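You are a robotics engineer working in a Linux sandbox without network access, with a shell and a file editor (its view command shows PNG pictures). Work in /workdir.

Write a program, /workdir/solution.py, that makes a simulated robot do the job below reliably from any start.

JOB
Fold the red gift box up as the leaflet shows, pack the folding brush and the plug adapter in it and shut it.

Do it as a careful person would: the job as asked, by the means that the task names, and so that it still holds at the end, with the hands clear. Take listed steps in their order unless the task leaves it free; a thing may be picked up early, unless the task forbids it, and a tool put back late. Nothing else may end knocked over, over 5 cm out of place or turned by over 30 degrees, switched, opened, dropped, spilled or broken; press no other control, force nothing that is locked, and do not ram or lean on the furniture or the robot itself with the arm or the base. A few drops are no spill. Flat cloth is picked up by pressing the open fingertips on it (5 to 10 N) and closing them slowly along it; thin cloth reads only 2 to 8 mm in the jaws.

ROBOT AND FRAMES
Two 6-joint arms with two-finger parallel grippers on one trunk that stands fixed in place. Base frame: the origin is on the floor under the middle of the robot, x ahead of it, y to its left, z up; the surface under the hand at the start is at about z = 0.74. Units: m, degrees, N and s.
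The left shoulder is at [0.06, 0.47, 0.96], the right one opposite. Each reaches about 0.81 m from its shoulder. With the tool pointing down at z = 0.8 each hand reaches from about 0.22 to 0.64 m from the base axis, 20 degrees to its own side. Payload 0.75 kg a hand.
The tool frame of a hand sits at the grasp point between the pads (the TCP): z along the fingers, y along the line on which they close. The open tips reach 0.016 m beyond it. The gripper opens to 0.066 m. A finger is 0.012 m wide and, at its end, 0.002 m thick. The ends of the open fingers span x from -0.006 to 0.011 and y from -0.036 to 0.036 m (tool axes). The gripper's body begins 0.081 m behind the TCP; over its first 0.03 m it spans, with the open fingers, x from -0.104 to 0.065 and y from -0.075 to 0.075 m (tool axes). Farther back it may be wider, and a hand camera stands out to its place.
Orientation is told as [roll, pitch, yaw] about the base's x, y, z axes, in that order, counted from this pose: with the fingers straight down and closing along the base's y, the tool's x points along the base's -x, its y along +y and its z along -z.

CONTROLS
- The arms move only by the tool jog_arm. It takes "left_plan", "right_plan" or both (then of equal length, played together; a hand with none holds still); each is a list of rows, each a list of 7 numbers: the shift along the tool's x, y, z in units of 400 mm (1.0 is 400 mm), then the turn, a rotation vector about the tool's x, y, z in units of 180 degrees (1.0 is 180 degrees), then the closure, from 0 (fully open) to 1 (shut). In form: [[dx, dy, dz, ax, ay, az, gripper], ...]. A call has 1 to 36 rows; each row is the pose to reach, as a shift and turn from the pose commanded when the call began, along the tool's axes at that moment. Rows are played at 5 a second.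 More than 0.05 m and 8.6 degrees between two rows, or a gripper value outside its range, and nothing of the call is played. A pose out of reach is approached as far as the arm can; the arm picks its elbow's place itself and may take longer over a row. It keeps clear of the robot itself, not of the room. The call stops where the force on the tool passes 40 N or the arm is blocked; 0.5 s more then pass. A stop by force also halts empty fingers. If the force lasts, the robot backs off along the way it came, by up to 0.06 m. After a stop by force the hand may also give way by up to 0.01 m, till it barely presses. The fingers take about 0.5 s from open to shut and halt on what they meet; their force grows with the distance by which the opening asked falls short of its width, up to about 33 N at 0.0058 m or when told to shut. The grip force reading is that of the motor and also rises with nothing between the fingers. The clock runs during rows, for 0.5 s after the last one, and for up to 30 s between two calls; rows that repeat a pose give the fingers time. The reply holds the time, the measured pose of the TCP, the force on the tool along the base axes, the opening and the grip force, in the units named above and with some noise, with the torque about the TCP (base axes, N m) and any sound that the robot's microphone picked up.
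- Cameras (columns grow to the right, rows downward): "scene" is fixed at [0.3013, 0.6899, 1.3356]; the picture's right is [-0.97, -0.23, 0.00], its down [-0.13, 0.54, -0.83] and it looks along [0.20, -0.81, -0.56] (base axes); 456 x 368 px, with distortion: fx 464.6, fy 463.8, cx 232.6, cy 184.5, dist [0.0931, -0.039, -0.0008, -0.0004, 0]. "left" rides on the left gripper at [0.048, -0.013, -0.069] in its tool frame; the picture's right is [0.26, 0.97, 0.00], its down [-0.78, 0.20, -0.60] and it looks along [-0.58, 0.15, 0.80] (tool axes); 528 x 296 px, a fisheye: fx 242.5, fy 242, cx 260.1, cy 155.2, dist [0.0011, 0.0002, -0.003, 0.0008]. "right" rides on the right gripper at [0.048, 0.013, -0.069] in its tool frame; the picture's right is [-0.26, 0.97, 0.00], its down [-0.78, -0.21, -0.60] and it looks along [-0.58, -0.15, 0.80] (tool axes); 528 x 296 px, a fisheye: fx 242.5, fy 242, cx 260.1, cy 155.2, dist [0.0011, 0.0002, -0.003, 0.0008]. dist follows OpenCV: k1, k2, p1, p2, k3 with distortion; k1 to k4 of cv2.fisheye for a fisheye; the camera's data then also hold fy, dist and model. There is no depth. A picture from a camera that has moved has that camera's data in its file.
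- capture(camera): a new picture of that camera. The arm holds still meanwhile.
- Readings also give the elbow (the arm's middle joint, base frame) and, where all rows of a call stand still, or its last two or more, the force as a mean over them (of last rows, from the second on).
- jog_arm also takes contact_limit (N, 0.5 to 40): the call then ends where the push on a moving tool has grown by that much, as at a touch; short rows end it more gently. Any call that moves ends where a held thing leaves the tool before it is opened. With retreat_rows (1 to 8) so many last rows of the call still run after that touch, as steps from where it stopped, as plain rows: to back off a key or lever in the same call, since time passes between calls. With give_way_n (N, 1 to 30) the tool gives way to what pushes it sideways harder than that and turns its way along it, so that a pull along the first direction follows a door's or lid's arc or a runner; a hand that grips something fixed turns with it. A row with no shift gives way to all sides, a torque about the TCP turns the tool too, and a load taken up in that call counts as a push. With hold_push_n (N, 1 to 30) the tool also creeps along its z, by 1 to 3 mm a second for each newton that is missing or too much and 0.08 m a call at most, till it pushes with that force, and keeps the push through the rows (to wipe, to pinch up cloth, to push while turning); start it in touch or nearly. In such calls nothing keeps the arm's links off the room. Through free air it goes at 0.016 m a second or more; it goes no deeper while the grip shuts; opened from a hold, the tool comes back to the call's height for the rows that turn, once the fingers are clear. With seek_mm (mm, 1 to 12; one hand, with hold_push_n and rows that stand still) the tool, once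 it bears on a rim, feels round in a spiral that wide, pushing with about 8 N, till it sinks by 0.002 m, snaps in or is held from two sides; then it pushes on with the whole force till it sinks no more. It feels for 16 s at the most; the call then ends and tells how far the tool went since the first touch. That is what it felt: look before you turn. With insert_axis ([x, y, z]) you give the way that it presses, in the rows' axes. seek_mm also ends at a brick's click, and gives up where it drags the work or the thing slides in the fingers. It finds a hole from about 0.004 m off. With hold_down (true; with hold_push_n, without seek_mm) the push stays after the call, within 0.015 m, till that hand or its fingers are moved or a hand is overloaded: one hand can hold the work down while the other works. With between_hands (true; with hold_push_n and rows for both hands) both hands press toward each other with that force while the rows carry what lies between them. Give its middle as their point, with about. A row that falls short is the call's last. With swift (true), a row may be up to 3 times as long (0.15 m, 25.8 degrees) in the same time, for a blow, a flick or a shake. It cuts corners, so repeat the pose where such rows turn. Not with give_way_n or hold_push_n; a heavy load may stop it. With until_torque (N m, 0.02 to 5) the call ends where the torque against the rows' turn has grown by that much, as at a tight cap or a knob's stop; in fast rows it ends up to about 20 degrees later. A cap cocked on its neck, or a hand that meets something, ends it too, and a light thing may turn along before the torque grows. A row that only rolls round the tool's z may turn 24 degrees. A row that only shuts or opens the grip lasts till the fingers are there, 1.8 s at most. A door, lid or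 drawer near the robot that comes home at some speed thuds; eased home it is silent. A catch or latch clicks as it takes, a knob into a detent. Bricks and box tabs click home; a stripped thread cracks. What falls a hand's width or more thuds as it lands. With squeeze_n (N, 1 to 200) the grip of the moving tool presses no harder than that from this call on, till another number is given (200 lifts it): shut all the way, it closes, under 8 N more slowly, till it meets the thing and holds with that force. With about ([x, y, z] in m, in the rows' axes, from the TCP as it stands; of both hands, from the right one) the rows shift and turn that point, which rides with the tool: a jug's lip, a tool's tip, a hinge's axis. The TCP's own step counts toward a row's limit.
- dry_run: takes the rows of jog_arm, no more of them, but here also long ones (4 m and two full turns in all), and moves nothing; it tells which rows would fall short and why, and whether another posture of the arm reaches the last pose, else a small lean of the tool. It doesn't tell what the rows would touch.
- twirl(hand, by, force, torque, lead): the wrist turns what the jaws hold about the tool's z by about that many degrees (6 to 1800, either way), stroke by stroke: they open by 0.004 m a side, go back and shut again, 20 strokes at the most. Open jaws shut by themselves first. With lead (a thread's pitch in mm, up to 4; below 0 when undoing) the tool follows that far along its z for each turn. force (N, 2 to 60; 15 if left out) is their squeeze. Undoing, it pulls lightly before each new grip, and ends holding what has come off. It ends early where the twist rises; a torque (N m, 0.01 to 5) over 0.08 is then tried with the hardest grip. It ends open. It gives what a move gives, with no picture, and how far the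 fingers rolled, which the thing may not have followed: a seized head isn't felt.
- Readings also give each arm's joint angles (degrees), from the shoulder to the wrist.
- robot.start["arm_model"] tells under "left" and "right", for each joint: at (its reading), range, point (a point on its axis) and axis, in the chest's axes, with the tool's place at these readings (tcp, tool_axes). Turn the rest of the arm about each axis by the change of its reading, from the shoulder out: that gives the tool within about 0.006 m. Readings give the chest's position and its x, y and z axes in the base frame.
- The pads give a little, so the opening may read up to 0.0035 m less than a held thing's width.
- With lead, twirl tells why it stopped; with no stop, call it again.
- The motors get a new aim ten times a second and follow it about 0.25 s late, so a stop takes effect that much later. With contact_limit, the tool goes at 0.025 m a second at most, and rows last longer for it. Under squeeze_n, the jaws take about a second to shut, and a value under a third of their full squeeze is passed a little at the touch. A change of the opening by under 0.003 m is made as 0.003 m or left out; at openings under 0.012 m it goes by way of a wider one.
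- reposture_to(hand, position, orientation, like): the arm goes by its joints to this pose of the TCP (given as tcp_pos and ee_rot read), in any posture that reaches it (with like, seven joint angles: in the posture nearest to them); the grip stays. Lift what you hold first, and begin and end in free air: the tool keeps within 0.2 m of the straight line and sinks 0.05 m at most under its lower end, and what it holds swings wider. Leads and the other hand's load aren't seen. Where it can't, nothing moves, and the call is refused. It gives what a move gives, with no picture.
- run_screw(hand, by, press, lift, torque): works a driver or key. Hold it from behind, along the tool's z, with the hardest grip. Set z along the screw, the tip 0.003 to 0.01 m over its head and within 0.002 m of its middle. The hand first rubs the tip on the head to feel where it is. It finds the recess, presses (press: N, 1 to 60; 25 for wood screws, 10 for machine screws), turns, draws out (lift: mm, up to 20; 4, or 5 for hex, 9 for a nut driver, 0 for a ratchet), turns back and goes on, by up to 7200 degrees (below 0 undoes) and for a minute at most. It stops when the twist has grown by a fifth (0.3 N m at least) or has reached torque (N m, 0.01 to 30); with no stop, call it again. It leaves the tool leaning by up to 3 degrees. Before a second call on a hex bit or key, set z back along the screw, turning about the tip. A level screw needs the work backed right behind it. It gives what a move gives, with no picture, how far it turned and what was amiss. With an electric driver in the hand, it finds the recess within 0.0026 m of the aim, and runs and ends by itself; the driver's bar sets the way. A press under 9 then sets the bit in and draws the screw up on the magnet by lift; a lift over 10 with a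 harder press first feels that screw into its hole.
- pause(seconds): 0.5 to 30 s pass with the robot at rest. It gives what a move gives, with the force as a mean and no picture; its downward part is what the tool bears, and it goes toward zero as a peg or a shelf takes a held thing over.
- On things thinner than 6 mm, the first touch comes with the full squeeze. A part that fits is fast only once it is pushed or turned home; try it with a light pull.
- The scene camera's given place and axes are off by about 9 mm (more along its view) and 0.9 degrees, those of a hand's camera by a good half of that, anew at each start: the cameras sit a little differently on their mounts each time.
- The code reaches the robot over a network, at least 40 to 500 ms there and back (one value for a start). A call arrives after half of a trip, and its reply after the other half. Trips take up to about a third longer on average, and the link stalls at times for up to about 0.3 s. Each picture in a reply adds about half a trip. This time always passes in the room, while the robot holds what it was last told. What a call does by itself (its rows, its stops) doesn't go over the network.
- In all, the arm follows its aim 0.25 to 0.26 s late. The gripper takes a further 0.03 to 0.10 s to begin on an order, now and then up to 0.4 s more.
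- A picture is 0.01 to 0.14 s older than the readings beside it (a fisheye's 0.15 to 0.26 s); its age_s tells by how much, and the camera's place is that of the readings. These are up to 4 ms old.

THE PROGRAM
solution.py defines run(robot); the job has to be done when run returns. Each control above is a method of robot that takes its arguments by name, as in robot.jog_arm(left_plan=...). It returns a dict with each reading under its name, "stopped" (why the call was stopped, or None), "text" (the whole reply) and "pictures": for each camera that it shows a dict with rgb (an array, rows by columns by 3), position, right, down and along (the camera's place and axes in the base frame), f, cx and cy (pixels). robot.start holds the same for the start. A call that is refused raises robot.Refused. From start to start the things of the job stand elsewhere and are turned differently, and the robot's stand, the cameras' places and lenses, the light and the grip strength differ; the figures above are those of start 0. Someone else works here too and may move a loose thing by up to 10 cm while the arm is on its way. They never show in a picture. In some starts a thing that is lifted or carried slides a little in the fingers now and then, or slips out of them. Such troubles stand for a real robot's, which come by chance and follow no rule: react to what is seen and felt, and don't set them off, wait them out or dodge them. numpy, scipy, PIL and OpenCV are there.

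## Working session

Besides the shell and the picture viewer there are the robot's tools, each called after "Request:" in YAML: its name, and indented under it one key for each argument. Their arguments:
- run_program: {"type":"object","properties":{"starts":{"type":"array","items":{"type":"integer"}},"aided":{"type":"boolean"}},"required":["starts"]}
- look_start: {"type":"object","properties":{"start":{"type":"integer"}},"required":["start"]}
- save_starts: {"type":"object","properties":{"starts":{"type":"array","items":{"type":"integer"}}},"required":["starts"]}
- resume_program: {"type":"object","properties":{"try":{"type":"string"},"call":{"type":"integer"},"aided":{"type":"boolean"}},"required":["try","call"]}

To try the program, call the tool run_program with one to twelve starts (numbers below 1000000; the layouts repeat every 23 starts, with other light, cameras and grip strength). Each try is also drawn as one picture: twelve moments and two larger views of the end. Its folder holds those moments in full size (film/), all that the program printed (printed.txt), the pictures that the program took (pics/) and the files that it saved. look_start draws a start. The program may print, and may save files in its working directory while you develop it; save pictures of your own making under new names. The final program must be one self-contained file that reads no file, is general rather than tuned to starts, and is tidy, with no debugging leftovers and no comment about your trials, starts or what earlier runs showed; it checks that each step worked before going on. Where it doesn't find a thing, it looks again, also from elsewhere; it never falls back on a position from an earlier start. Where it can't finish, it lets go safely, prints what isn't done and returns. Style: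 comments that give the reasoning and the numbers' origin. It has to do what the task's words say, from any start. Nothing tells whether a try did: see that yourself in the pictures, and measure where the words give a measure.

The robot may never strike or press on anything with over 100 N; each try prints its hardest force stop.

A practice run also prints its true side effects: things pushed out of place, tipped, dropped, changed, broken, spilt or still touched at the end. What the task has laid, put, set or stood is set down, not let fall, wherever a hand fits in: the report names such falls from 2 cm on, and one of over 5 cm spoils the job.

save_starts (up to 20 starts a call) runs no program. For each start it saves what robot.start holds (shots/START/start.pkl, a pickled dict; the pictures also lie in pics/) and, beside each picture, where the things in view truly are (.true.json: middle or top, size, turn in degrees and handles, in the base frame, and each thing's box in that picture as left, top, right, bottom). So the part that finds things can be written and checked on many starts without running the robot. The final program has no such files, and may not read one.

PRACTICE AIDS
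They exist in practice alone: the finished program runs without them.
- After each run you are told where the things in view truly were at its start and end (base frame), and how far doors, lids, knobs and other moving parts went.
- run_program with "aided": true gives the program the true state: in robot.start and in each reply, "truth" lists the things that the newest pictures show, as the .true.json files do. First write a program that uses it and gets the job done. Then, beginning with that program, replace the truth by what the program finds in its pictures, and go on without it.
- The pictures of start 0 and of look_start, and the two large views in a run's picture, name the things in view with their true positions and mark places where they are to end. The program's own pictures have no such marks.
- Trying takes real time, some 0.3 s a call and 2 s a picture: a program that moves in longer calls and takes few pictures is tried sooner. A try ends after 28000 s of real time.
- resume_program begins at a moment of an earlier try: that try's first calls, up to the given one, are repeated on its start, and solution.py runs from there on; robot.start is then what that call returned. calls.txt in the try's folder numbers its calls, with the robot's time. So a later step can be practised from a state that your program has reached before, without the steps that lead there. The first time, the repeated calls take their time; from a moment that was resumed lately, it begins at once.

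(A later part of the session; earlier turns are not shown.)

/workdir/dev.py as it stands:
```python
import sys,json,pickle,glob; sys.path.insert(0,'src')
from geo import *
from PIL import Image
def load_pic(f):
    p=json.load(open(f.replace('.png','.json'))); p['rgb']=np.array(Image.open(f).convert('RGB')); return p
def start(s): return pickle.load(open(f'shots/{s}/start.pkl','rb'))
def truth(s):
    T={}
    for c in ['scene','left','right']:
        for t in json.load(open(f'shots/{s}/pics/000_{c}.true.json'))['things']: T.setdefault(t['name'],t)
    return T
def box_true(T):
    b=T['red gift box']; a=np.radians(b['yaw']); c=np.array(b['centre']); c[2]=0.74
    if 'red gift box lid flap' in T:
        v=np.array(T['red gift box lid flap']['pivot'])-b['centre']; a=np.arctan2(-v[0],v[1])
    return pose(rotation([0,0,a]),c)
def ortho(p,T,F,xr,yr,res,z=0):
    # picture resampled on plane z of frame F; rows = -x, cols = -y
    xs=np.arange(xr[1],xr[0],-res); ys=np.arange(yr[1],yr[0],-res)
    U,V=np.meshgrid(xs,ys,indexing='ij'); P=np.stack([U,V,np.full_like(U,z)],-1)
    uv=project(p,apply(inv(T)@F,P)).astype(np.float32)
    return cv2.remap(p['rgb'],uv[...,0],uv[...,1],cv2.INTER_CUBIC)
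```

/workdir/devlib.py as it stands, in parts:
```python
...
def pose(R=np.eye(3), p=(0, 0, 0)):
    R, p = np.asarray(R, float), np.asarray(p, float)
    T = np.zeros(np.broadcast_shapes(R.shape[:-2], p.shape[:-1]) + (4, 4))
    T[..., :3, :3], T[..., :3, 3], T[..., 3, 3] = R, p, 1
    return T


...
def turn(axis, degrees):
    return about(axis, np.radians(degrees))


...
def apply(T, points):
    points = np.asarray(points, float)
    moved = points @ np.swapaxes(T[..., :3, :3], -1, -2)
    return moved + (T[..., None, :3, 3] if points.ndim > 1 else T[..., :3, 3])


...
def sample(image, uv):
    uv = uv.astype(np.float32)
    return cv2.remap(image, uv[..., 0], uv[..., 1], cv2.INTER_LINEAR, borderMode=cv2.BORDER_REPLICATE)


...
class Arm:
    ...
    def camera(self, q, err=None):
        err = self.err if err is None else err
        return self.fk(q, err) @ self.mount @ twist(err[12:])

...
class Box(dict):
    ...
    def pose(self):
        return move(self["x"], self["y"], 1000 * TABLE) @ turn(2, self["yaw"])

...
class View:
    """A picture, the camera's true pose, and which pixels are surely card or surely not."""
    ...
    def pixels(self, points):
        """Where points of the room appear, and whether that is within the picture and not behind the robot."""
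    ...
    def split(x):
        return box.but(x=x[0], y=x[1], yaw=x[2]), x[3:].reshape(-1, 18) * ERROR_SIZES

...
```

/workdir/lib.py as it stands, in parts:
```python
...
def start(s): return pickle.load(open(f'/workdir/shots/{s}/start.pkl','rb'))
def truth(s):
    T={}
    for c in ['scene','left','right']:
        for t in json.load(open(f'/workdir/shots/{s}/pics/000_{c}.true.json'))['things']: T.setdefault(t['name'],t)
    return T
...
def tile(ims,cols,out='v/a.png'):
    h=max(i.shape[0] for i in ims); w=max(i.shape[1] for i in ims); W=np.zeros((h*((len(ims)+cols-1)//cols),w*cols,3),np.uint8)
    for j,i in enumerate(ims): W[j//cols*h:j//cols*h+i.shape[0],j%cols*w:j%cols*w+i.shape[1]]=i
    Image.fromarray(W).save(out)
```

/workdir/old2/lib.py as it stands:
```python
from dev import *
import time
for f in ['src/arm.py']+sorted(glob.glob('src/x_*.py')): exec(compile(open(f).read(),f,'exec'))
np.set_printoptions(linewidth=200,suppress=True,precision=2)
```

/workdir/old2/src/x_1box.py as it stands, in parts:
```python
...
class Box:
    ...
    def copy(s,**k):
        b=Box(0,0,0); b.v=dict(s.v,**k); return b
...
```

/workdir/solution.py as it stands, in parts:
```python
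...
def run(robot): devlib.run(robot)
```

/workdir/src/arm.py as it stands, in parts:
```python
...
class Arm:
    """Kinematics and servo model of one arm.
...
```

Request:
run_program:
  starts: [8,10,5,21,1,14]
  aided: true

```text
start 8: the program ran to its end; ended at 193 s after 101 calls; force stops 0; side effects: none; picture: runs/064_start8/film.png
truly, at the start (base frame, m): red gift box middle [0.355, -0.144, 0.741], turned 2.0 degrees; folding brush middle [0.575, -0.019, 0.75], turned 47.0 degrees; red gift box inside top [0.355, -0.142, 0.743], turned 2.0 degrees; plug adapter middle [0.59, -0.214, 0.751], turned -128.0 degrees; red gift box lid middle [0.348, 0.041, 0.741], turned to -0.0 degrees (shut 90.0, open 0.0); red gift box back wall middle [0.352, -0.049, 0.741], turned to -0.0 degrees (shut 90.0, open 0.0); red gift box lid flap middle [0.344, 0.126, 0.741], turned to -0.0 degrees (shut 90.0, open 0.0); red gift box right lid wing middle [0.456, 0.049, 0.741], turned to 0.0 degrees (shut 90.0, open 0.0); red gift box left lid wing middle [0.24, 0.04, 0.741], turned to 0.0 degrees (shut 90.0, open 0.0); red gift box right back ear middle [0.472, -0.047, 0.741], turned to 0.0 degrees (shut 90.0, open 0.0); red gift box left back ear middle [0.232, -0.056, 0.741], turned to 0.0 degrees (shut 90.0, open 0.0); short finger middle [0.465, 0.195, 0.76], turned -90.0 degrees; red gift box inner wall middle [0.362, -0.302, 0.741], turned to -0.0 degrees (shut 90.0, open 0.0); red gift box wall top middle [0.361, -0.271, 0.741], turned to -0.0 degrees (shut 90.0, open 0.0); red gift box front wall middle [0.359, -0.239, 0.741], turned to -0.0 degrees (shut 90.0, open 0.0); red gift box right side middle [0.475, -0.139, 0.741], turned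 to -0.0 degrees (shut 90.0, open 0.0)
truly, at the end (base frame, m): red gift box middle [0.355, -0.144, 0.741], turned 2.0 degrees; folding brush middle [0.575, -0.019, 0.75], turned 47.0 degrees; red gift box inside top [0.355, -0.142, 0.743], turned 2.0 degrees; plug adapter middle [0.59, -0.214, 0.751], turned -128.0 degrees; short finger middle [0.515, 0.245, 0.76], turned -90.0 degrees; long finger middle [0.465, 0.245, 0.766], turned -90.0 degrees; long finger middle [0.515, 0.195, 0.766], turned -90.0 degrees; short finger middle [0.565, 0.245, 0.76], turned -90.0 degrees; diffuser bowl middle [0.565, 0.37, 0.796], turned -90.0 degrees; long finger middle [0.565, 0.195, 0.766], turned -90.0 degrees; short finger middle [0.465, 0.195, 0.76], turned -90.0 degrees; red gift box right side middle [0.475, -0.139, 0.741], turned to -0.0 degrees (shut 90.0, open 0.0); red gift box right front ear middle [0.479, -0.232, 0.741], turned to -0.0 degrees (shut 90.0, open 0.0); red gift box right back ear middle [0.472, -0.047, 0.741], turned to 0.0 degrees (shut 90.0, open 0.0); red gift box front wall middle [0.359, -0.239, 0.741], turned to -0.0 degrees (shut 90.0, open 0.0); red gift box wall top middle [0.361, -0.271, 0.741], turned to -0.0 degrees (shut 90.0, open 0.0)
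truly, parts that move: red gift box lid turns from 90 (shut) to 0 (open) degrees: -0 at the start, -0 to -0 on the way, -0 at the end; red gift box back wall turns from 90 (shut) to 0 (open) degrees: -0 at the start, -0 to -0 on the way, -0 at the end; red gift box lid flap turns from 90 (shut) to 0 (open) degrees: -0 at the start, -0 to -0 on the way, -0 at the end; red gift box right lid wing turns from 90 (shut) to 0 (open) degrees: 0 at the start, 0 to 0 on the way, 0 at the end; red gift box left lid wing turns from 90 (shut) to 0 (open) degrees: 0 at the start, 0 to 0 on the way, 0 at the end; red gift box right back ear turns from 90 (shut) to 0 (open) degrees: 0 at the start, 0 to 0 on the way, 0 at the end; red gift box left back ear turns from 90 (shut) to 0 (open) degrees: 0 at the start, 0 to 0 on the way, 0 at the end; red gift box inner wall turns from 90 (shut) to 0 (open) degrees: -0 at the start, -0 to -0 on the way, -0 at the end
  fit [1, 0] [1] (352 -133 1.6) 
  fit [1, 1] [1, 1] (349 -138 1.3) 
  fit [2, 1] [2, 1] (353 -140 1.3) 
  fit [3, 1] [3, 1] (354 -142 1.8) 
  fit [4, 1] [4, 1] (354 -142 1.8) 
  fit [5, 1] [5, 1] (354 -143 1.8) 
  fit [6, 1] [6, 1] (354 -143 1.8) 
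  fit [7, 1] [7, 1] (354 -142 1.9) 
  fit [8, 1] [8, 1] (354 -143 1.9) 
  fit [9, 1] [9, 1] (354 -143 1.9) 
  fit [10, 1] [10, 1] (354 -142 1.9) 
  fit [11, 1] [11, 1] (354 -142 1.9) 
  fit [11, 2] [11, 2] (356 -143 2.0) 
  fit [11, 3] [11, 3] (354 -145 1.8) 
  fit [11, 4] [11, 4] (354 -144 1.9) 
  fit [11, 5] [11, 5] (355 -144 1.9) 
  fit [11, 6] [11, 6] (355 -145 1.9) 
  fit [11, 7] [11, 7] (355 -145 1.9) 
  fit [11, 8] [11, 8] (355 -145 2.0) 
  fit [11, 9] [11, 9] (355 -145 1.9) 
  fit [11, 10] [11, 10] (355 -145 1.9) 
  fit [11, 11] [11, 11] (355 -145 1.9) 
  fit [12, 11] [12, 11] (355 -145 1.9) 
  fit [12, 12] [12, 12] (355 -145 1.9) 
(355 -145 1.9)  true (355 -144 2.3) 
left [ 0.1 -0.4 -0.3] [-1.5 -2.3 -0.2] [-0.8  0.5  0.1  3.3 -1.5 -0.8] [-0.3  0.3  0.2] [0.1 2.6 3.1]
right [-0.1 -0.5  0. ] [1.5 2.3 1.7] [ 0.   0.4  0.6 -1.9  0.4 -1.4] [-0.3  0.2  0.1] [-4.6 -3.2  4.4]
MARK cal 83 pics 27 wall 68 cpu 12 sim 168
MARK survey 101 pics 33 wall 78 cpu 12 sim 192

start 10: the program ran to its end; ended at 143 s after 99 calls; force stops 0; side effects: none; picture: runs/064_start10/film.png
truly, at the start (base frame, m): red gift box middle [0.38, -0.289, 0.741], turned -18.0 degrees; folding brush middle [0.582, 0.061, 0.75], turned 111.0 degrees; red gift box inside top [0.38, -0.287, 0.743], turned -18.0 degrees; plug adapter middle [0.607, -0.234, 0.751], turned -154.0 degrees; lamp lens middle [0.437, 0.585, 0.753], turned -90.0 degrees; medium roller middle [0.509, 0.584, 0.771], turned -90.0 degrees; heat dial middle [0.437, 0.646, 0.748], turned -50.0 degrees; small roller middle [0.509, 0.646, 0.771], turned -90.0 degrees; small roller middle [0.437, 0.709, 0.771], turned -90.0 degrees; air baffle middle [0.47, 0.485, 0.752], turned -90.0 degrees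; medium roller middle [0.509, 0.709, 0.771], turned -90.0 degrees; large roller middle [0.581, 0.584, 0.771], turned -90.0 degrees; red gift box right front ear middle [0.465, -0.414, 0.741], turned to -0.0 degrees (shut 90.0, open 0.0); large roller middle [0.581, 0.646, 0.771], turned -90.0 degrees; red gift box right side middle [0.494, -0.326, 0.741], turned to -0.0 degrees (shut 90.0, open 0.0); center button middle [0.45, 0.405, 0.749], turned -90.0 degrees
truly, at the end (base frame, m): red gift box middle [0.38, -0.289, 0.741], turned -18.0 degrees; folding brush middle [0.582, 0.061, 0.75], turned 111.0 degrees; red gift box inside top [0.38, -0.287, 0.743], turned -18.0 degrees; plug adapter middle [0.607, -0.234, 0.751], turned -154.0 degrees; diffuser bowl middle [0.565, 0.32, 0.796], turned -90.0 degrees; short finger middle [0.515, 0.195, 0.76], turned -90.0 degrees; long finger middle [0.465, 0.195, 0.766], turned -90.0 degrees; short finger middle [0.565, 0.195, 0.76], turned -90.0 degrees; red gift box right lid wing middle [0.541, -0.143, 0.741], turned to 0.0 degrees (shut 90.0, open 0.0); long finger middle [0.515, 0.145, 0.766], turned -90.0 degrees; red gift box right back ear middle [0.522, -0.238, 0.741], turned to 0.0 degrees (shut 90.0, open 0.0); short finger middle [0.465, 0.145, 0.76], turned -90.0 degrees; long finger middle [0.565, 0.145, 0.766], turned -90.0 degrees; red gift box lid middle [0.437, -0.113, 0.741], turned to -0.0 degrees (shut 90.0, open 0.0); red gift box back wall middle [0.409, -0.198, 0.741], turned to -0.0 degrees (shut 90.0, open 0.0); red gift box lid flap middle [0.464, -0.031, 0.741], turned to -0.0 degrees (shut 90.0, open 0.0)
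truly, parts that move: red gift box right front ear turns from 90 (shut) to 0 (open) degrees: -0 at the start, -0 to -0 on the way, -0 at the end; red gift box right side turns from 90 (shut) to 0 (open) degrees: -0 at the start, -0 to -0 on the way, -0 at the end; red gift box left front ear turns from 90 (shut) to 0 (open) degrees: -0 at the start, -0 to -0 on the way, -0 at the end; red gift box left side turns from 90 (shut) to 0 (open) degrees: -0 at the start, -0 to -0 on the way, -0 at the end; red gift box front wall turns from 90 (shut) to 0 (open) degrees: -0 at the start, -0 to -0 on the way, -0 at the end; red gift box left back ear turns from 90 (shut) to 0 (open) degrees: 0 at the start, 0 to 0 on the way, 0 at the end; red gift box left lid wing turns from 90 (shut) to 0 (open) degrees: 0 at the start, 0 to 0 on the way, 0 at the end; red gift box wall top turns from 90 (shut) to 0 (open) degrees: -0 at the start, -0 to -0 on the way, -0 at the end
  fit [1, 0] [1] (400 -273 -16.8) 
  fit [1, 1] [1, 1] (382 -285 -18.2) 
  fit [2, 1] [2, 1] (384 -286 -18.5) 
  fit [3, 1] [3, 1] (384 -286 -18.5) 
  fit [4, 1] [4, 1] (384 -287 -18.6) 
  fit [5, 1] [5, 1] (384 -286 -18.5) 
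  fit [6, 1] [6, 1] (384 -286 -18.5) 
  fit [7, 1] [7, 1] (384 -286 -18.5) 
  fit [8, 1] [8, 1] (384 -287 -18.6) 
  fit [9, 1] [9, 1] (384 -287 -18.6) 
  fit [10, 1] [10, 1] (384 -287 -18.6) 
  fit [10, 2] [10, 2] (382 -289 -18.7) 
  fit [10, 3] [10, 3] (384 -289 -18.6) 
  fit [10, 4] [10, 4] (385 -289 -18.5) 
  fit [10, 5] [10, 5] (385 -289 -18.5) 
  fit [10, 6] [10, 6] (385 -289 -18.5) 
  fit [10, 7] [10, 7] (384 -289 -18.5) 
  fit [10, 8] [10, 8] (384 -289 -18.6) 
  fit [10, 9] [10, 9] (384 -288 -18.6) 
  fit [11, 9] [11, 9] (384 -289 -18.6) 
  fit [11, 10] [11, 10] (384 -289 -18.6) 
(384 -289 -18.6)  true (380 -289 -18.1) 
left [ 0.3  0.2 -0.3] [-2.  -3.6 -1.7] [-0.9 -0.1 -0.7  3.  -2.2  1.9] [-0.4  0.2  0.2] [2.5 2.3 4.5]
right [-0.  -0.1 -0.1] [ 2.   3.6 -1. ] [-0.2  0.2 -0.1 -0.7 -0.   0.6] [-0.2 -0.   0. ] [-1.6 -1.7  3.5]
MARK cal 81 pics 27 wall 55 cpu 11 sim 123
MARK survey 99 pics 33 wall 65 cpu 12 sim 143

start 5: the program ran to its end; ended at 148 s after 99 calls; force stops 0; side effects: none; picture: runs/064_start5/film.png
truly, at the start (base frame, m): red gift box middle [0.402, 0.045, 0.741], turned 35.0 degrees; folding brush middle [0.682, 0.152, 0.75], turned -130.0 degrees; red gift box inside top [0.401, 0.046, 0.743], turned 35.0 degrees; plug adapter middle [0.596, -0.167, 0.751], turned -72.0 degrees; red gift box right lid wing middle [0.381, 0.261, 0.741], turned to 0.0 degrees (shut 90.0, open 0.0); red gift box lid middle [0.294, 0.196, 0.741], turned to -0.0 degrees (shut 90.0, open 0.0); red gift box right back ear middle [0.446, 0.19, 0.741], turned to 0.0 degrees (shut 90.0, open 0.0); red gift box back wall middle [0.346, 0.123, 0.741], turned to -0.0 degrees (shut 90.0, open 0.0); short finger middle [0.515, 0.245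, 0.76], turned -90.0 degrees; red gift box lid flap middle [0.245, 0.266, 0.741], turned to -0.0 degrees (shut 90.0, open 0.0); long finger middle [0.515, 0.295, 0.766], turned -90.0 degrees; red gift box left front ear middle [0.357, -0.1, 0.741], turned to -0.0 degrees (shut 90.0, open 0.0); red gift box right side middle [0.5, 0.115, 0.741], turned to -0.0 degrees (shut 90.0, open 0.0); long finger middle [0.565, 0.245, 0.766], turned -90.0 degrees; red gift box left lid wing middle [0.205, 0.136, 0.741], turned to 0.0 degrees (shut 90.0, open 0.0); red gift box left side middle [0.304, -0.025, 0.741], turned to -0.0 degrees (shut 90.0, open 0.0)
truly, at the end (base frame, m): red gift box middle [0.402, 0.045, 0.741], turned 35.0 degrees; folding brush middle [0.682, 0.152, 0.75], turned -130.0 degrees; red gift box inside top [0.401, 0.046, 0.743], turned 35.0 degrees; plug adapter middle [0.596, -0.167, 0.751], turned -72.0 degrees; short finger middle [0.515, 0.245, 0.76], turned -90.0 degrees; long finger middle [0.515, 0.295, 0.766], turned -90.0 degrees; long finger middle [0.565, 0.245, 0.766], turned -90.0 degrees; short finger middle [0.565, 0.295, 0.76], turned -90.0 degrees; long finger middle [0.615, 0.245, 0.766], turned -90.0 degrees; short finger middle [0.615, 0.295, 0.76], turned -90.0 degrees; red gift box inner wall middle [0.493, -0.084, 0.741], turned to -0.0 degrees (shut 90.0, open 0.0); red gift box right back ear middle [0.446, 0.19, 0.741], turned to 0.0 degrees (shut 90.0, open 0.0); red gift box wall top middle [0.475, -0.059, 0.741], turned to -0.0 degrees (shut 90.0, open 0.0); red gift box right lid wing middle [0.381, 0.261, 0.741], turned to 0.0 degrees (shut 90.0, open 0.0); red gift box right side middle [0.5, 0.115, 0.741], turned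 to -0.0 degrees (shut 90.0, open 0.0); diffuser bowl middle [0.615, 0.42, 0.796], turned -90.0 degrees
truly, parts that move: red gift box right lid wing turns from 90 (shut) to 0 (open) degrees: 0 at the start, 0 to 0 on the way, 0 at the end; red gift box lid turns from 90 (shut) to 0 (open) degrees: -0 at the start, -0 to -0 on the way, -0 at the end; red gift box right back ear turns from 90 (shut) to 0 (open) degrees: 0 at the start, 0 to 0 on the way, 0 at the end; red gift box back wall turns from 90 (shut) to 0 (open) degrees: -0 at the start, -0 to -0 on the way, -0 at the end; red gift box lid flap turns from 90 (shut) to 0 (open) degrees: -0 at the start, -0 to -0 on the way, -0 at the end; red gift box left front ear turns from 90 (shut) to 0 (open) degrees: -0 at the start, -0 to -0 on the way, -0 at the end; red gift box right side turns from 90 (shut) to 0 (open) degrees: -0 at the start, -0 to -0 on the way, -0 at the end; red gift box left lid wing turns from 90 (shut) to 0 (open) degrees: 0 at the start, 0 to 0 on the way, 0 at the end
  fit [1, 0] [1] (420 43 36.9) 
  fit [1, 1] [1, 1] (412 39 35.2) 
  fit [2, 1] [2, 1] (408 45 36.3) 
  fit [3, 1] [3, 1] (408 48 35.7) 
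  fit [4, 1] [4, 1] (408 48 35.7) 
  fit [5, 1] [5, 1] (407 48 35.7) 
  fit [6, 1] [6, 1] (408 48 35.7) 
  fit [7, 1] [7, 1] (407 49 35.7) 
  fit [8, 1] [8, 1] (408 49 35.8) 
  fit [9, 1] [9, 1] (408 49 35.8) 
  fit [10, 1] [10, 1] (408 49 35.8) 
  fit [11, 1] [11, 1] (408 49 35.8) 
  fit [11, 2] [11, 2] (406 49 35.6) 
  fit [11, 3] [11, 3] (404 47 35.3) 
  fit [11, 4] [11, 4] (404 47 35.3) 
  fit [11, 5] [11, 5] (403 46 35.2) 
  fit [11, 6] [11, 6] (403 46 35.2) 
  fit [11, 7] [11, 7] (403 46 35.2) 
  fit [11, 8] [11, 8] (403 46 35.2) 
  fit [11, 9] [11, 9] (403 46 35.2) 
  fit [11, 10] [11, 10] (403 46 35.2) 
  fit [11, 11] [11, 11] (403 46 35.3) 
  fit [12, 11] [12, 11] (403 46 35.3) 
  fit [12, 12] [12, 12] (403 46 35.3) 
(403 46 35.3)  true (402 45 35.4) 
left [ 0.4 -0.5 -0.4] [-1.1 -1.5 -0.1] [-1.   0.3  0.1  4.  -0.7  1.4] [-0.3  0.   0. ] [  2.7  -1.7 -14.1]
right [ 0.1 -0.   0.1] [ 1.1  1.5 -0.6] [ 0.3  0.   0.  -1.5 -0.2 -0.2] [ 0.1  0.  -0. ] [ 4.8  3.1 -4.5]
MARK cal 81 pics 27 wall 56 cpu 11 sim 127
MARK survey 99 pics 33 wall 66 cpu 12 sim 148

start 21: the program ran to its end; ended at 150 s after 100 calls; force stops 0; side effects: none; picture: runs/064_start21/film.png
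truly, at the start (base frame, m): red gift box middle [0.293, -0.144, 0.741], turned -26.0 degrees; folding brush middle [0.576, -0.116, 0.75], turned -120.0 degrees; red gift box inside top [0.294, -0.142, 0.743], turned -26.0 degrees; plug adapter middle [0.543, -0.233, 0.751], turned -168.0 degrees; red gift box left back ear middle [0.226, -0.008, 0.741], turned to 0.0 degrees (shut 90.0, open 0.0); red gift box back wall middle [0.335, -0.058, 0.741], turned to -0.0 degrees (shut 90.0, open 0.0); red gift box left lid wing middle [0.278, 0.073, 0.741], turned to 0.0 degrees (shut 90.0, open 0.0); red gift box lid middle [0.374, 0.023, 0.741], turned to -0.0 degrees (shut 90.0, open 0.0); red gift box left side middle [0.185, -0.091, 0.741], turned to -0.0 degrees (shut 90.0, open 0.0); red gift box lid flap middle [0.411, 0.1, 0.741], turned to -0.0 degrees (shut 90.0, open 0.0); red gift box right front ear middle [0.361, -0.279, 0.741], turned to -0.0 degrees (shut 90.0, open 0.0); red gift box right back ear middle [0.442, -0.112, 0.741], turned to 0.0 degrees (shut 90.0, open 0.0); red gift box right lid wing middle [0.473, -0.021, 0.741], turned to 0.0 degrees (shut 90.0, open 0.0); red gift box left front ear middle [0.145, -0.175, 0.741], turned to -0.0 degrees (shut 90.0, open 0.0); red gift box right side middle [0.402, -0.196, 0.741], turned to -0.0 degrees (shut 90.0, open 0.0); red gift box front wall middle [0.252, -0.229, 0.741], turned to -0.0 degrees (shut 90.0, open 0.0)
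truly, at the end (base frame, m): red gift box middle [0.293, -0.144, 0.741], turned -26.0 degrees; folding brush middle [0.576, -0.116, 0.75], turned -120.0 degrees; red gift box inside top [0.294, -0.142, 0.743], turned -26.0 degrees; plug adapter middle [0.543, -0.233, 0.751], turned -168.0 degrees; long finger middle [0.515, 0.245, 0.766], turned -90.0 degrees; short finger middle [0.515, 0.295, 0.76], turned -90.0 degrees; long finger middle [0.465, 0.295, 0.766], turned -90.0 degrees; long finger middle [0.565, 0.245, 0.766], turned -90.0 degrees; short finger middle [0.465, 0.245, 0.76], turned -90.0 degrees; short finger middle [0.565, 0.295, 0.76], turned -90.0 degrees; red gift box right back ear middle [0.442, -0.112, 0.741], turned to 0.0 degrees (shut 90.0, open 0.0); diffuser bowl middle [0.565, 0.42, 0.796], turned -90.0 degrees; red gift box right side middle [0.402, -0.196, 0.741], turned to -0.0 degrees (shut 90.0, open 0.0); red gift box right lid wing middle [0.473, -0.021, 0.741], turned to 0.0 degrees (shut 90.0, open 0.0); red gift box lid flap middle [0.411, 0.1, 0.741], turned to -0.0 degrees (shut 90.0, open 0.0); red gift box right front ear middle [0.361, -0.279, 0.741], turned to -0.0 degrees (shut 90.0, open 0.0)
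truly, parts that move: red gift box left back ear turns from 90 (shut) to 0 (open) degrees: 0 at the start, 0 to 0 on the way, 0 at the end; red gift box back wall turns from 90 (shut) to 0 (open) degrees: -0 at the start, -0 to -0 on the way, -0 at the end; red gift box left lid wing turns from 90 (shut) to 0 (open) degrees: 0 at the start, 0 to 0 on the way, 0 at the end; red gift box lid turns from 90 (shut) to 0 (open) degrees: -0 at the start, -0 to -0 on the way, -0 at the end; red gift box left side turns from 90 (shut) to 0 (open) degrees: -0 at the start, -0 to -0 on the way, -0 at the end; red gift box lid flap turns from 90 (shut) to 0 (open) degrees: -0 at the start, -0 to -0 on the way, -0 at the end; red gift box right front ear turns from 90 (shut) to 0 (open) degrees: -0 at the start, -0 to -0 on the way, -0 at the end; red gift box right back ear turns from 90 (shut) to 0 (open) degrees: 0 at the start, 0 to 0 on the way, 0 at the end
  fit [1, 0] [1] (299 -146 -24.4) 
  fit [1, 1] [1, 1] (292 -146 -25.8) 
  fit [2, 1] [2, 1] (291 -147 -25.9) 
  fit [3, 1] [3, 1] (291 -147 -25.8) 
  fit [4, 1] [4, 1] (291 -146 -26.3) 
  fit [5, 1] [5, 1] (291 -147 -26.1) 
  fit [6, 1] [6, 1] (291 -147 -26.1) 
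  fit [7, 1] [7, 1] (291 -147 -26.2) 
  fit [8, 1] [8, 1] (291 -147 -26.1) 
  fit [9, 1] [9, 1] (291 -147 -26.1) 
  fit [10, 1] [10, 1] (291 -147 -26.2) 
  fit [11, 1] [11, 1] (291 -146 -26.2) 
  fit [11, 2] [11, 2] (292 -148 -26.1) 
  fit [11, 3] [11, 3] (293 -147 -26.0) 
  fit [11, 4] [11, 4] (294 -146 -25.9) 
  fit [11, 5] [11, 5] (295 -146 -25.9) 
  fit [11, 6] [11, 6] (295 -146 -25.9) 
  fit [11, 7] [11, 7] (295 -146 -25.9) 
  fit [11, 8] [11, 8] (295 -145 -25.9) 
  fit [11, 9] [11, 9] (295 -145 -25.9) 
  fit [11, 10] [11, 10] (295 -146 -25.9) 
  fit [12, 10] [12, 10] (295 -146 -25.9) 
  fit [12, 11] [12, 11] (295 -146 -25.9) 
(295 -146 -25.9)  true (293 -144 -25.7) 
left [0.  0.3 0.2] [ 1.7 -0.3  0.8] [ 0.4  0.1 -0.6 -1.9  0.4  2. ] [-0.3 -0.4 -0.2] [ 0.6 -0.7 -1.1]
right [-0.   0.3  0.2] [-1.7  0.3 -1.4] [ 0.5 -0.2 -0.1 -2.6 -0.5 -1.5] [0.1 0.3 0.2] [-5.1 -2.3  4.4]
MARK cal 82 pics 27 wall 58 cpu 11 sim 130
MARK survey 100 pics 33 wall 68 cpu 12 sim 150

start 1: the program ran to its end; ended at 164 s after 102 calls; force stops 0; side effects: none; picture: runs/064_start1/film.png
truly, at the start (base frame, m): red gift box middle [0.361, -0.077, 0.741], turned -28.0 degrees; folding brush middle [0.572, -0.182, 0.75], turned -164.0 degrees; red gift box inside top [0.362, -0.075, 0.743], turned -28.0 degrees; plug adapter middle [0.655, 0.159, 0.751], turned -44.0 degrees; lamp lens middle [0.487, 0.735, 0.753], turned -90.0 degrees; red gift box right front ear middle [0.424, -0.214, 0.741], turned to -0.0 degrees (shut 90.0, open 0.0); red gift box front wall middle [0.316, -0.161, 0.741], turned to -0.0 degrees (shut 90.0, open 0.0); red gift box wall top middle [0.302, -0.189, 0.741], turned to -0.0 degrees (shut 90.0, open 0.0); red gift box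 inner wall middle [0.287, -0.217, 0.741], turned to -0.0 degrees (shut 90.0, open 0.0); heat dial middle [0.487, 0.796, 0.748], turned -50.0 degrees; air baffle middle [0.52, 0.635, 0.752], turned -90.0 degrees; medium roller middle [0.559, 0.734, 0.771], turned -90.0 degrees; small roller middle [0.487, 0.859, 0.771], turned -90.0 degrees; red gift box right side middle [0.467, -0.133, 0.741], turned to -0.0 degrees (shut 90.0, open 0.0); center button middle [0.5, 0.555, 0.749], turned -90.0 degrees; small roller middle [0.559, 0.796, 0.771], turned -90.0 degrees
truly, at the end (base frame, m): red gift box middle [0.361, -0.077, 0.741], turned -28.0 degrees; folding brush middle [0.572, -0.182, 0.75], turned -164.0 degrees; red gift box inside top [0.362, -0.075, 0.743], turned -28.0 degrees; plug adapter middle [0.655, 0.159, 0.751], turned -44.0 degrees; short finger middle [0.515, 0.295, 0.76], turned -90.0 degrees; long finger middle [0.565, 0.295, 0.766], turned -90.0 degrees; long finger middle [0.515, 0.345, 0.766], turned -90.0 degrees; short finger middle [0.565, 0.345, 0.76], turned -90.0 degrees; long finger middle [0.615, 0.295, 0.766], turned -90.0 degrees; red gift box right side middle [0.467, -0.133, 0.741], turned to -0.0 degrees (shut 90.0, open 0.0); red gift box lid flap middle [0.487, 0.163, 0.741], turned to -0.0 degrees (shut 90.0, open 0.0); short finger middle [0.615, 0.345, 0.76], turned -90.0 degrees; red gift box right back ear middle [0.51, -0.051, 0.741], turned to 0.0 degrees (shut 90.0, open 0.0); red gift box right front ear middle [0.424, -0.214, 0.741], turned to -0.0 degrees (shut 90.0, open 0.0); red gift box lid middle [0.447, 0.087, 0.741], turned to -0.0 degrees (shut 90.0, open 0.0); diffuser bowl middle [0.615, 0.47, 0.796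], turned -90.0 degrees
truly, parts that move: red gift box right front ear turns from 90 (shut) to 0 (open) degrees: -0 at the start, -0 to -0 on the way, -0 at the end; red gift box front wall turns from 90 (shut) to 0 (open) degrees: -0 at the start, -0 to -0 on the way, -0 at the end; red gift box wall top turns from 90 (shut) to 0 (open) degrees: -0 at the start, -0 to -0 on the way, -0 at the end; red gift box inner wall turns from 90 (shut) to 0 (open) degrees: -0 at the start, -0 to -0 on the way, -0 at the end; red gift box right side turns from 90 (shut) to 0 (open) degrees: -0 at the start, -0 to -0 on the way, -0 at the end; red gift box left front ear turns from 90 (shut) to 0 (open) degrees: -0 at the start, -0 to -0 on the way, -0 at the end; red gift box left side turns from 90 (shut) to 0 (open) degrees: -0 at the start, -0 to -0 on the way, -0 at the end; red gift box back wall turns from 90 (shut) to 0 (open) degrees: -0 at the start, -0 to -0 on the way, -0 at the end
  fit [1, 0] [1] (371 -85 -28.1) 
  fit [1, 1] [1, 1] (365 -85 -28.8) 
  fit [2, 1] [2, 1] (362 -81 -27.5) 
  fit [3, 1] [3, 1] (362 -79 -27.7) 
  fit [4, 1] [4, 1] (362 -79 -27.9) 
  fit [5, 1] [5, 1] (361 -78 -27.8) 
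  fit [6, 1] [6, 1] (361 -78 -27.8) 
  fit [7, 1] [7, 1] (361 -78 -27.8) 
  fit [8, 1] [8, 1] (361 -78 -27.8) 
  fit [9, 1] [9, 1] (361 -78 -27.8) 
  fit [10, 1] [10, 1] (361 -78 -27.8) 
  fit [11, 1] [11, 1] (361 -78 -27.8) 
  fit [11, 2] [11, 2] (361 -78 -27.8) 
  fit [11, 3] [11, 3] (361 -78 -27.9) 
  fit [11, 4] [11, 4] (361 -78 -27.9) 
  fit [11, 5] [11, 5] (360 -78 -27.9) 
  fit [11, 6] [11, 6] (361 -78 -27.9) 
  fit [11, 7] [11, 7] (360 -78 -27.9) 
  fit [11, 8] [11, 8] (360 -78 -27.9) 
  fit [11, 9] [11, 9] (360 -78 -28.0) 
  fit [11, 10] [11, 10] (360 -78 -28.0) 
  fit [11, 11] [11, 11] (360 -78 -28.0) 
  fit [12, 11] [12, 11] (360 -78 -28.0) 
  fit [12, 12] [12, 12] (360 -78 -28.0) 
(360 -78 -28.0)  true (361 -77 -27.7) 
left [ 0.1 -0.6 -0.2] [-0.6  0.3 -0. ] [-0.5  0.2  0.8  1.4 -1.8 -0.4] [-0.4 -0.  -0. ] [ 0.6 -2.5 -7.2]
right [ 0.1 -0.1  0.1] [ 0.6 -0.3 -1.3] [ 0.2  0.3 -0.5 -1.3  1.2 -0.3] [-0.2  0.1  0. ] [-0.   4.9 -4.5]
MARK cal 84 pics 27 wall 61 cpu 11 sim 141
MARK survey 102 pics 33 wall 72 cpu 12 sim 163

start 14: the program ran to its end; ended at 157 s after 101 calls; force stops 0; side effects: none; picture: runs/064_start14/film.png
truly, at the start (base frame, m): red gift box middle [0.338, -0.085, 0.741], turned -4.0 degrees; folding brush middle [0.579, -0.013, 0.75], turned -112.0 degrees; red gift box inside top [0.338, -0.083, 0.743], turned -4.0 degrees; plug adapter middle [0.652, -0.219, 0.751], turned 24.0 degrees; lamp lens middle [0.487, 0.685, 0.753], turned -90.0 degrees; heat dial middle [0.487, 0.747, 0.748], turned -50.0 degrees; small roller middle [0.487, 0.809, 0.771], turned -90.0 degrees; medium roller middle [0.559, 0.685, 0.771], turned -90.0 degrees; air baffle middle [0.52, 0.585, 0.752], turned -90.0 degrees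; small roller middle [0.559, 0.747, 0.771], turned -90.0 degrees; red gift box inner wall middle [0.326, -0.243, 0.741], turned to -0.0 degrees (shut 90.0, open 0.0); red gift box wall top middle [0.328, -0.212, 0.741], turned to -0.0 degrees (shut 90.0, open 0.0); medium roller middle [0.559, 0.809, 0.771], turned -90.0 degrees; red gift box front wall middle [0.331, -0.18, 0.741], turned to -0.0 degrees (shut 90.0, open 0.0); red gift box right front ear middle [0.451, -0.187, 0.741], turned to -0.0 degrees (shut 90.0, open 0.0); large roller middle [0.631, 0.685, 0.771], turned -90.0 degrees
truly, at the end (base frame, m): red gift box middle [0.338, -0.085, 0.741], turned -4.0 degrees; folding brush middle [0.579, -0.013, 0.75], turned -112.0 degrees; red gift box inside top [0.338, -0.083, 0.743], turned -4.0 degrees; plug adapter middle [0.652, -0.219, 0.751], turned 24.0 degrees; short finger middle [0.515, 0.245, 0.76], turned -90.0 degrees; long finger middle [0.515, 0.295, 0.766], turned -90.0 degrees; long finger middle [0.565, 0.245, 0.766], turned -90.0 degrees; short finger middle [0.565, 0.295, 0.76], turned -90.0 degrees; long finger middle [0.615, 0.245, 0.766], turned -90.0 degrees; red gift box right front ear middle [0.451, -0.187, 0.741], turned to -0.0 degrees (shut 90.0, open 0.0); short finger middle [0.615, 0.295, 0.76], turned -90.0 degrees; red gift box right side middle [0.458, -0.094, 0.741], turned to -0.0 degrees (shut 90.0, open 0.0); diffuser bowl middle [0.615, 0.42, 0.796], turned -90.0 degrees; red gift box lid flap middle [0.358, 0.185, 0.741], turned to -0.0 degrees (shut 90.0, open 0.0); red gift box right lid wing middle [0.46, 0.095, 0.741], turned to 0.0 degrees (shut 90.0, open 0.0); red gift box right back ear middle [0.464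, -0.002, 0.741], turned to 0.0 degrees (shut 90.0, open 0.0)
truly, parts that move: red gift box inner wall turns from 90 (shut) to 0 (open) degrees: -0 at the start, -0 to -0 on the way, -0 at the end; red gift box wall top turns from 90 (shut) to 0 (open) degrees: -0 at the start, -0 to -0 on the way, -0 at the end; red gift box front wall turns from 90 (shut) to 0 (open) degrees: -0 at the start, -0 to -0 on the way, -0 at the end; red gift box right front ear turns from 90 (shut) to 0 (open) degrees: -0 at the start, -0 to -0 on the way, -0 at the end; red gift box left front ear turns from 90 (shut) to 0 (open) degrees: -0 at the start, -0 to -0 on the way, -0 at the end; red gift box left side turns from 90 (shut) to 0 (open) degrees: -0 at the start, -0 to -0 on the way, -0 at the end; red gift box left back ear turns from 90 (shut) to 0 (open) degrees: 0 at the start, 0 to 0 on the way, 0 at the end; red gift box back wall turns from 90 (shut) to 0 (open) degrees: -0 at the start, -0 to -0 on the way, -0 at the end
  fit [1, 0] [1] (354 -65 -2.5) 
  fit [1, 1] [1, 1] (343 -73 -4.5) 
  fit [2, 1] [2, 1] (345 -74 -4.4) 
  fit [3, 1] [3, 1] (345 -74 -4.0) 
  fit [4, 1] [4, 1] (346 -76 -3.8) 
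  fit [5, 1] [5, 1] (346 -76 -3.7) 
  fit [6, 1] [6, 1] (346 -76 -3.7) 
  fit [7, 1] [7, 1] (346 -76 -3.7) 
  fit [8, 1] [8, 1] (346 -77 -3.7) 
  fit [9, 1] [9, 1] (346 -77 -3.7) 
  fit [10, 1] [10, 1] (346 -77 -3.8) 
  fit [10, 2] [10, 2] (346 -79 -3.8) 
  fit [10, 3] [10, 3] (344 -80 -3.9) 
  fit [10, 4] [10, 4] (343 -80 -4.0) 
  fit [10, 5] [10, 5] (343 -80 -4.1) 
  fit [10, 6] [10, 6] (343 -80 -4.1) 
  fit [10, 7] [10, 7] (343 -80 -4.0) 
  fit [10, 8] [10, 8] (343 -80 -4.1) 
  fit [10, 9] [10, 9] (343 -81 -4.1) 
  fit [10, 10] [10, 10] (343 -81 -4.1) 
  fit [10, 11] [10, 11] (343 -81 -4.1) 
  fit [11, 11] [11, 11] (343 -81 -4.1) 
  fit [11, 12] [11, 12] (343 -81 -4.1) 
(343 -81 -4.1)  true (338 -85 -4.2) 
left [ 0.2 -0.3 -0.4] [-1.8 -1.  -1.6] [-1.   0.4 -0.2  5.  -1.6  1.3] [ 0.1 -0.3 -0.1] [-0.9  2.6  2.8]
right [ 0.2  0.3 -0. ] [ 1.8  1.  -0.6] [-0.   0.1 -0.6  0.5 -0.3 -1. ] [0.  0.5 0.3] [  0.6  -0.4 -10.2]
MARK cal 83 pics 27 wall 59 cpu 12 sim 136
MARK survey 101 pics 33 wall 70 cpu 12 sim 156
```

```bash
cd /workdir; cat >> lib.py <<'E'
def load_views(run):
    L=pickle.load(open(glob.glob(f'/workdir/runs/{run}*/log.pkl')[0] if '_' not in run else f'/workdir/runs/{run}/log.pkl','rb')); out=[]
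    s=int(run.split('start')[1])%23; arms={h:Arm(h,start(s)) for h in('left','right')}
    for e in L:
        v=View(e['pic'],e['camera']); v.open=np.unpackbits(e['open'])[:v.open.size].reshape(v.open.shape).astype(float); v.vote=(v.vote*v.open).astype(np.float32); v.e=e; out.append(v)
    return out
E
cat > t3.py <<'E'
from lib import *
ims=[]
for s in (8,10,5,21,1,14):
    V=load_views(f'064_start{s}')[-8:]; S=[]
    for v in V:
        uv,ok=v.pixels(CELLS); c=sample(v.rgb,uv); c[~ok]=np.nan; S.append(c)
    m=np.nan_to_num(np.nanmedian(S,0)).astype(np.uint8)[::-1,::-1][:,20:-20]
    ims.append(cv2.resize(m,None,fx=1.7,fy=1.7))
tile(ims,3)
V=load_views('064_start14')[-6:]+load_views('064_start10')[-4:-1]; tile([v.pic['rgb'] for v in V],3,'v/b.png')
E
python3 t3.py 2>/dev/null
```

```text
(no output)
```

View /workdir/v/a.png

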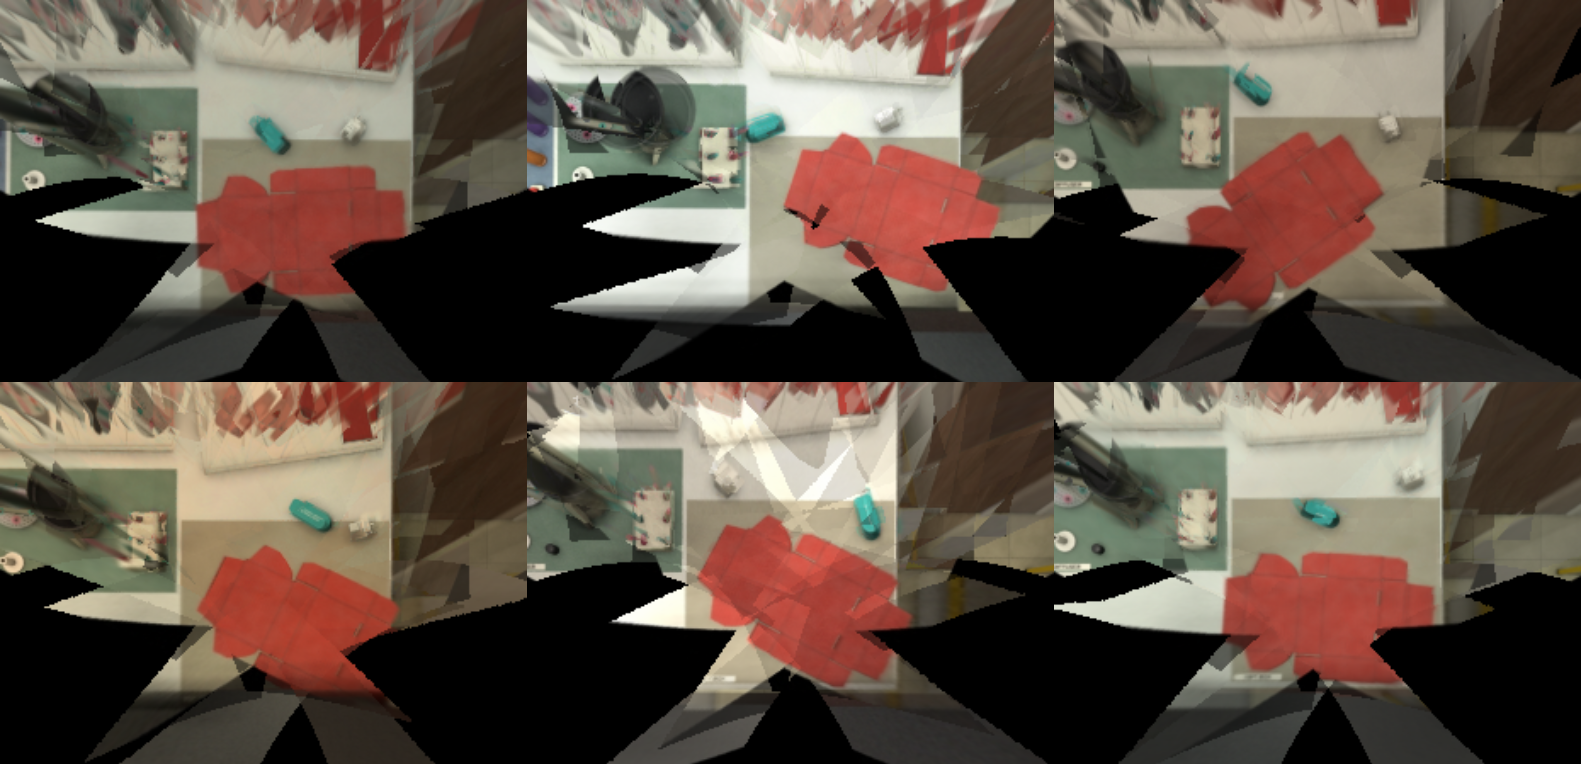

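View /workdir/v/b.png

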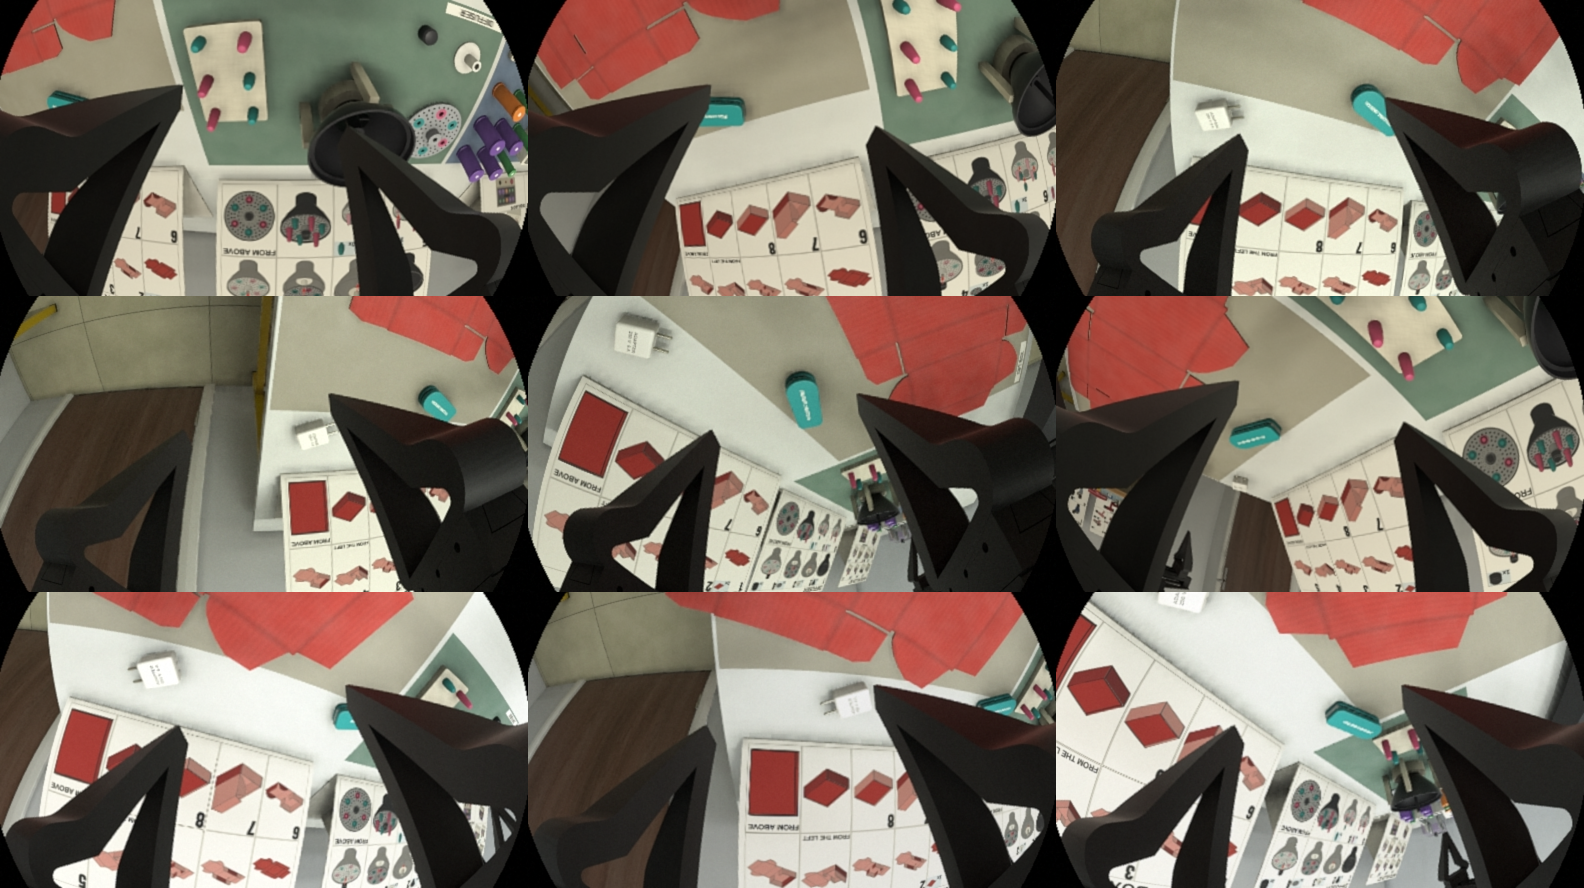

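```bash
cd /workdir; cat > t3.py <<'E'
from lib import *
ims=[]
for name,z in(('plug adapter',22),('folding brush',20)):
  for s in (8,10,5,21,1,14):
    V=load_views(f'064_start{s}'); t=truth(s)[name]; F=pose(p=[*t['centre'][:2],TABLE])@turn(2,t['yaw']+(90 if 'ad' in name else 0))
    g=np.arange(-60,60,.5); P=np.stack(np.meshgrid(g,g,z),-1)[:,:,0]/1000
    c=[]
    for v in V:
        uv,ok=v.pixels(apply(F,P)[()])
        if ok.mean()>.97: c.append((np.linalg.norm(v.camera[:3,3]-F[:3,3]),sample(v.pic['rgb'],uv)))
    c.sort(key=lambda x:x[0])
    for d,im in c[:3 if 'ad' in name else 1]:
        im=im.copy()
        for k in range(20,240,20): im[k,:4]=im[:4,k]=(255,0,0)
        cv2.putText(im,'%d %.2f'%(s,d),(5,235),0,.4,(0,0,255)); ims.append(im)
tile(ims,6); print(t, truth(8)['plug adapter'])
E
python3 t3.py 2>&1 | tail -3
```

```text
{'name': 'folding brush', 'centre': [0.579, -0.013, 0.75], 'size': [0.096, 0.041, 0.02], 'yaw': -112.0, 'tilt': 0, 'foot_top_z': [0.74, 0.76], 'box': [238, 192, 254, 220]} {'name': 'plug adapter', 'centre': [0.59, -0.214, 0.751], 'size': [0.038, 0.064, 0.022], 'yaw': -128.0, 'tilt': 0, 'foot_top_z': [0.74, 0.762], 'box': [162, 173, 187, 192]}
```

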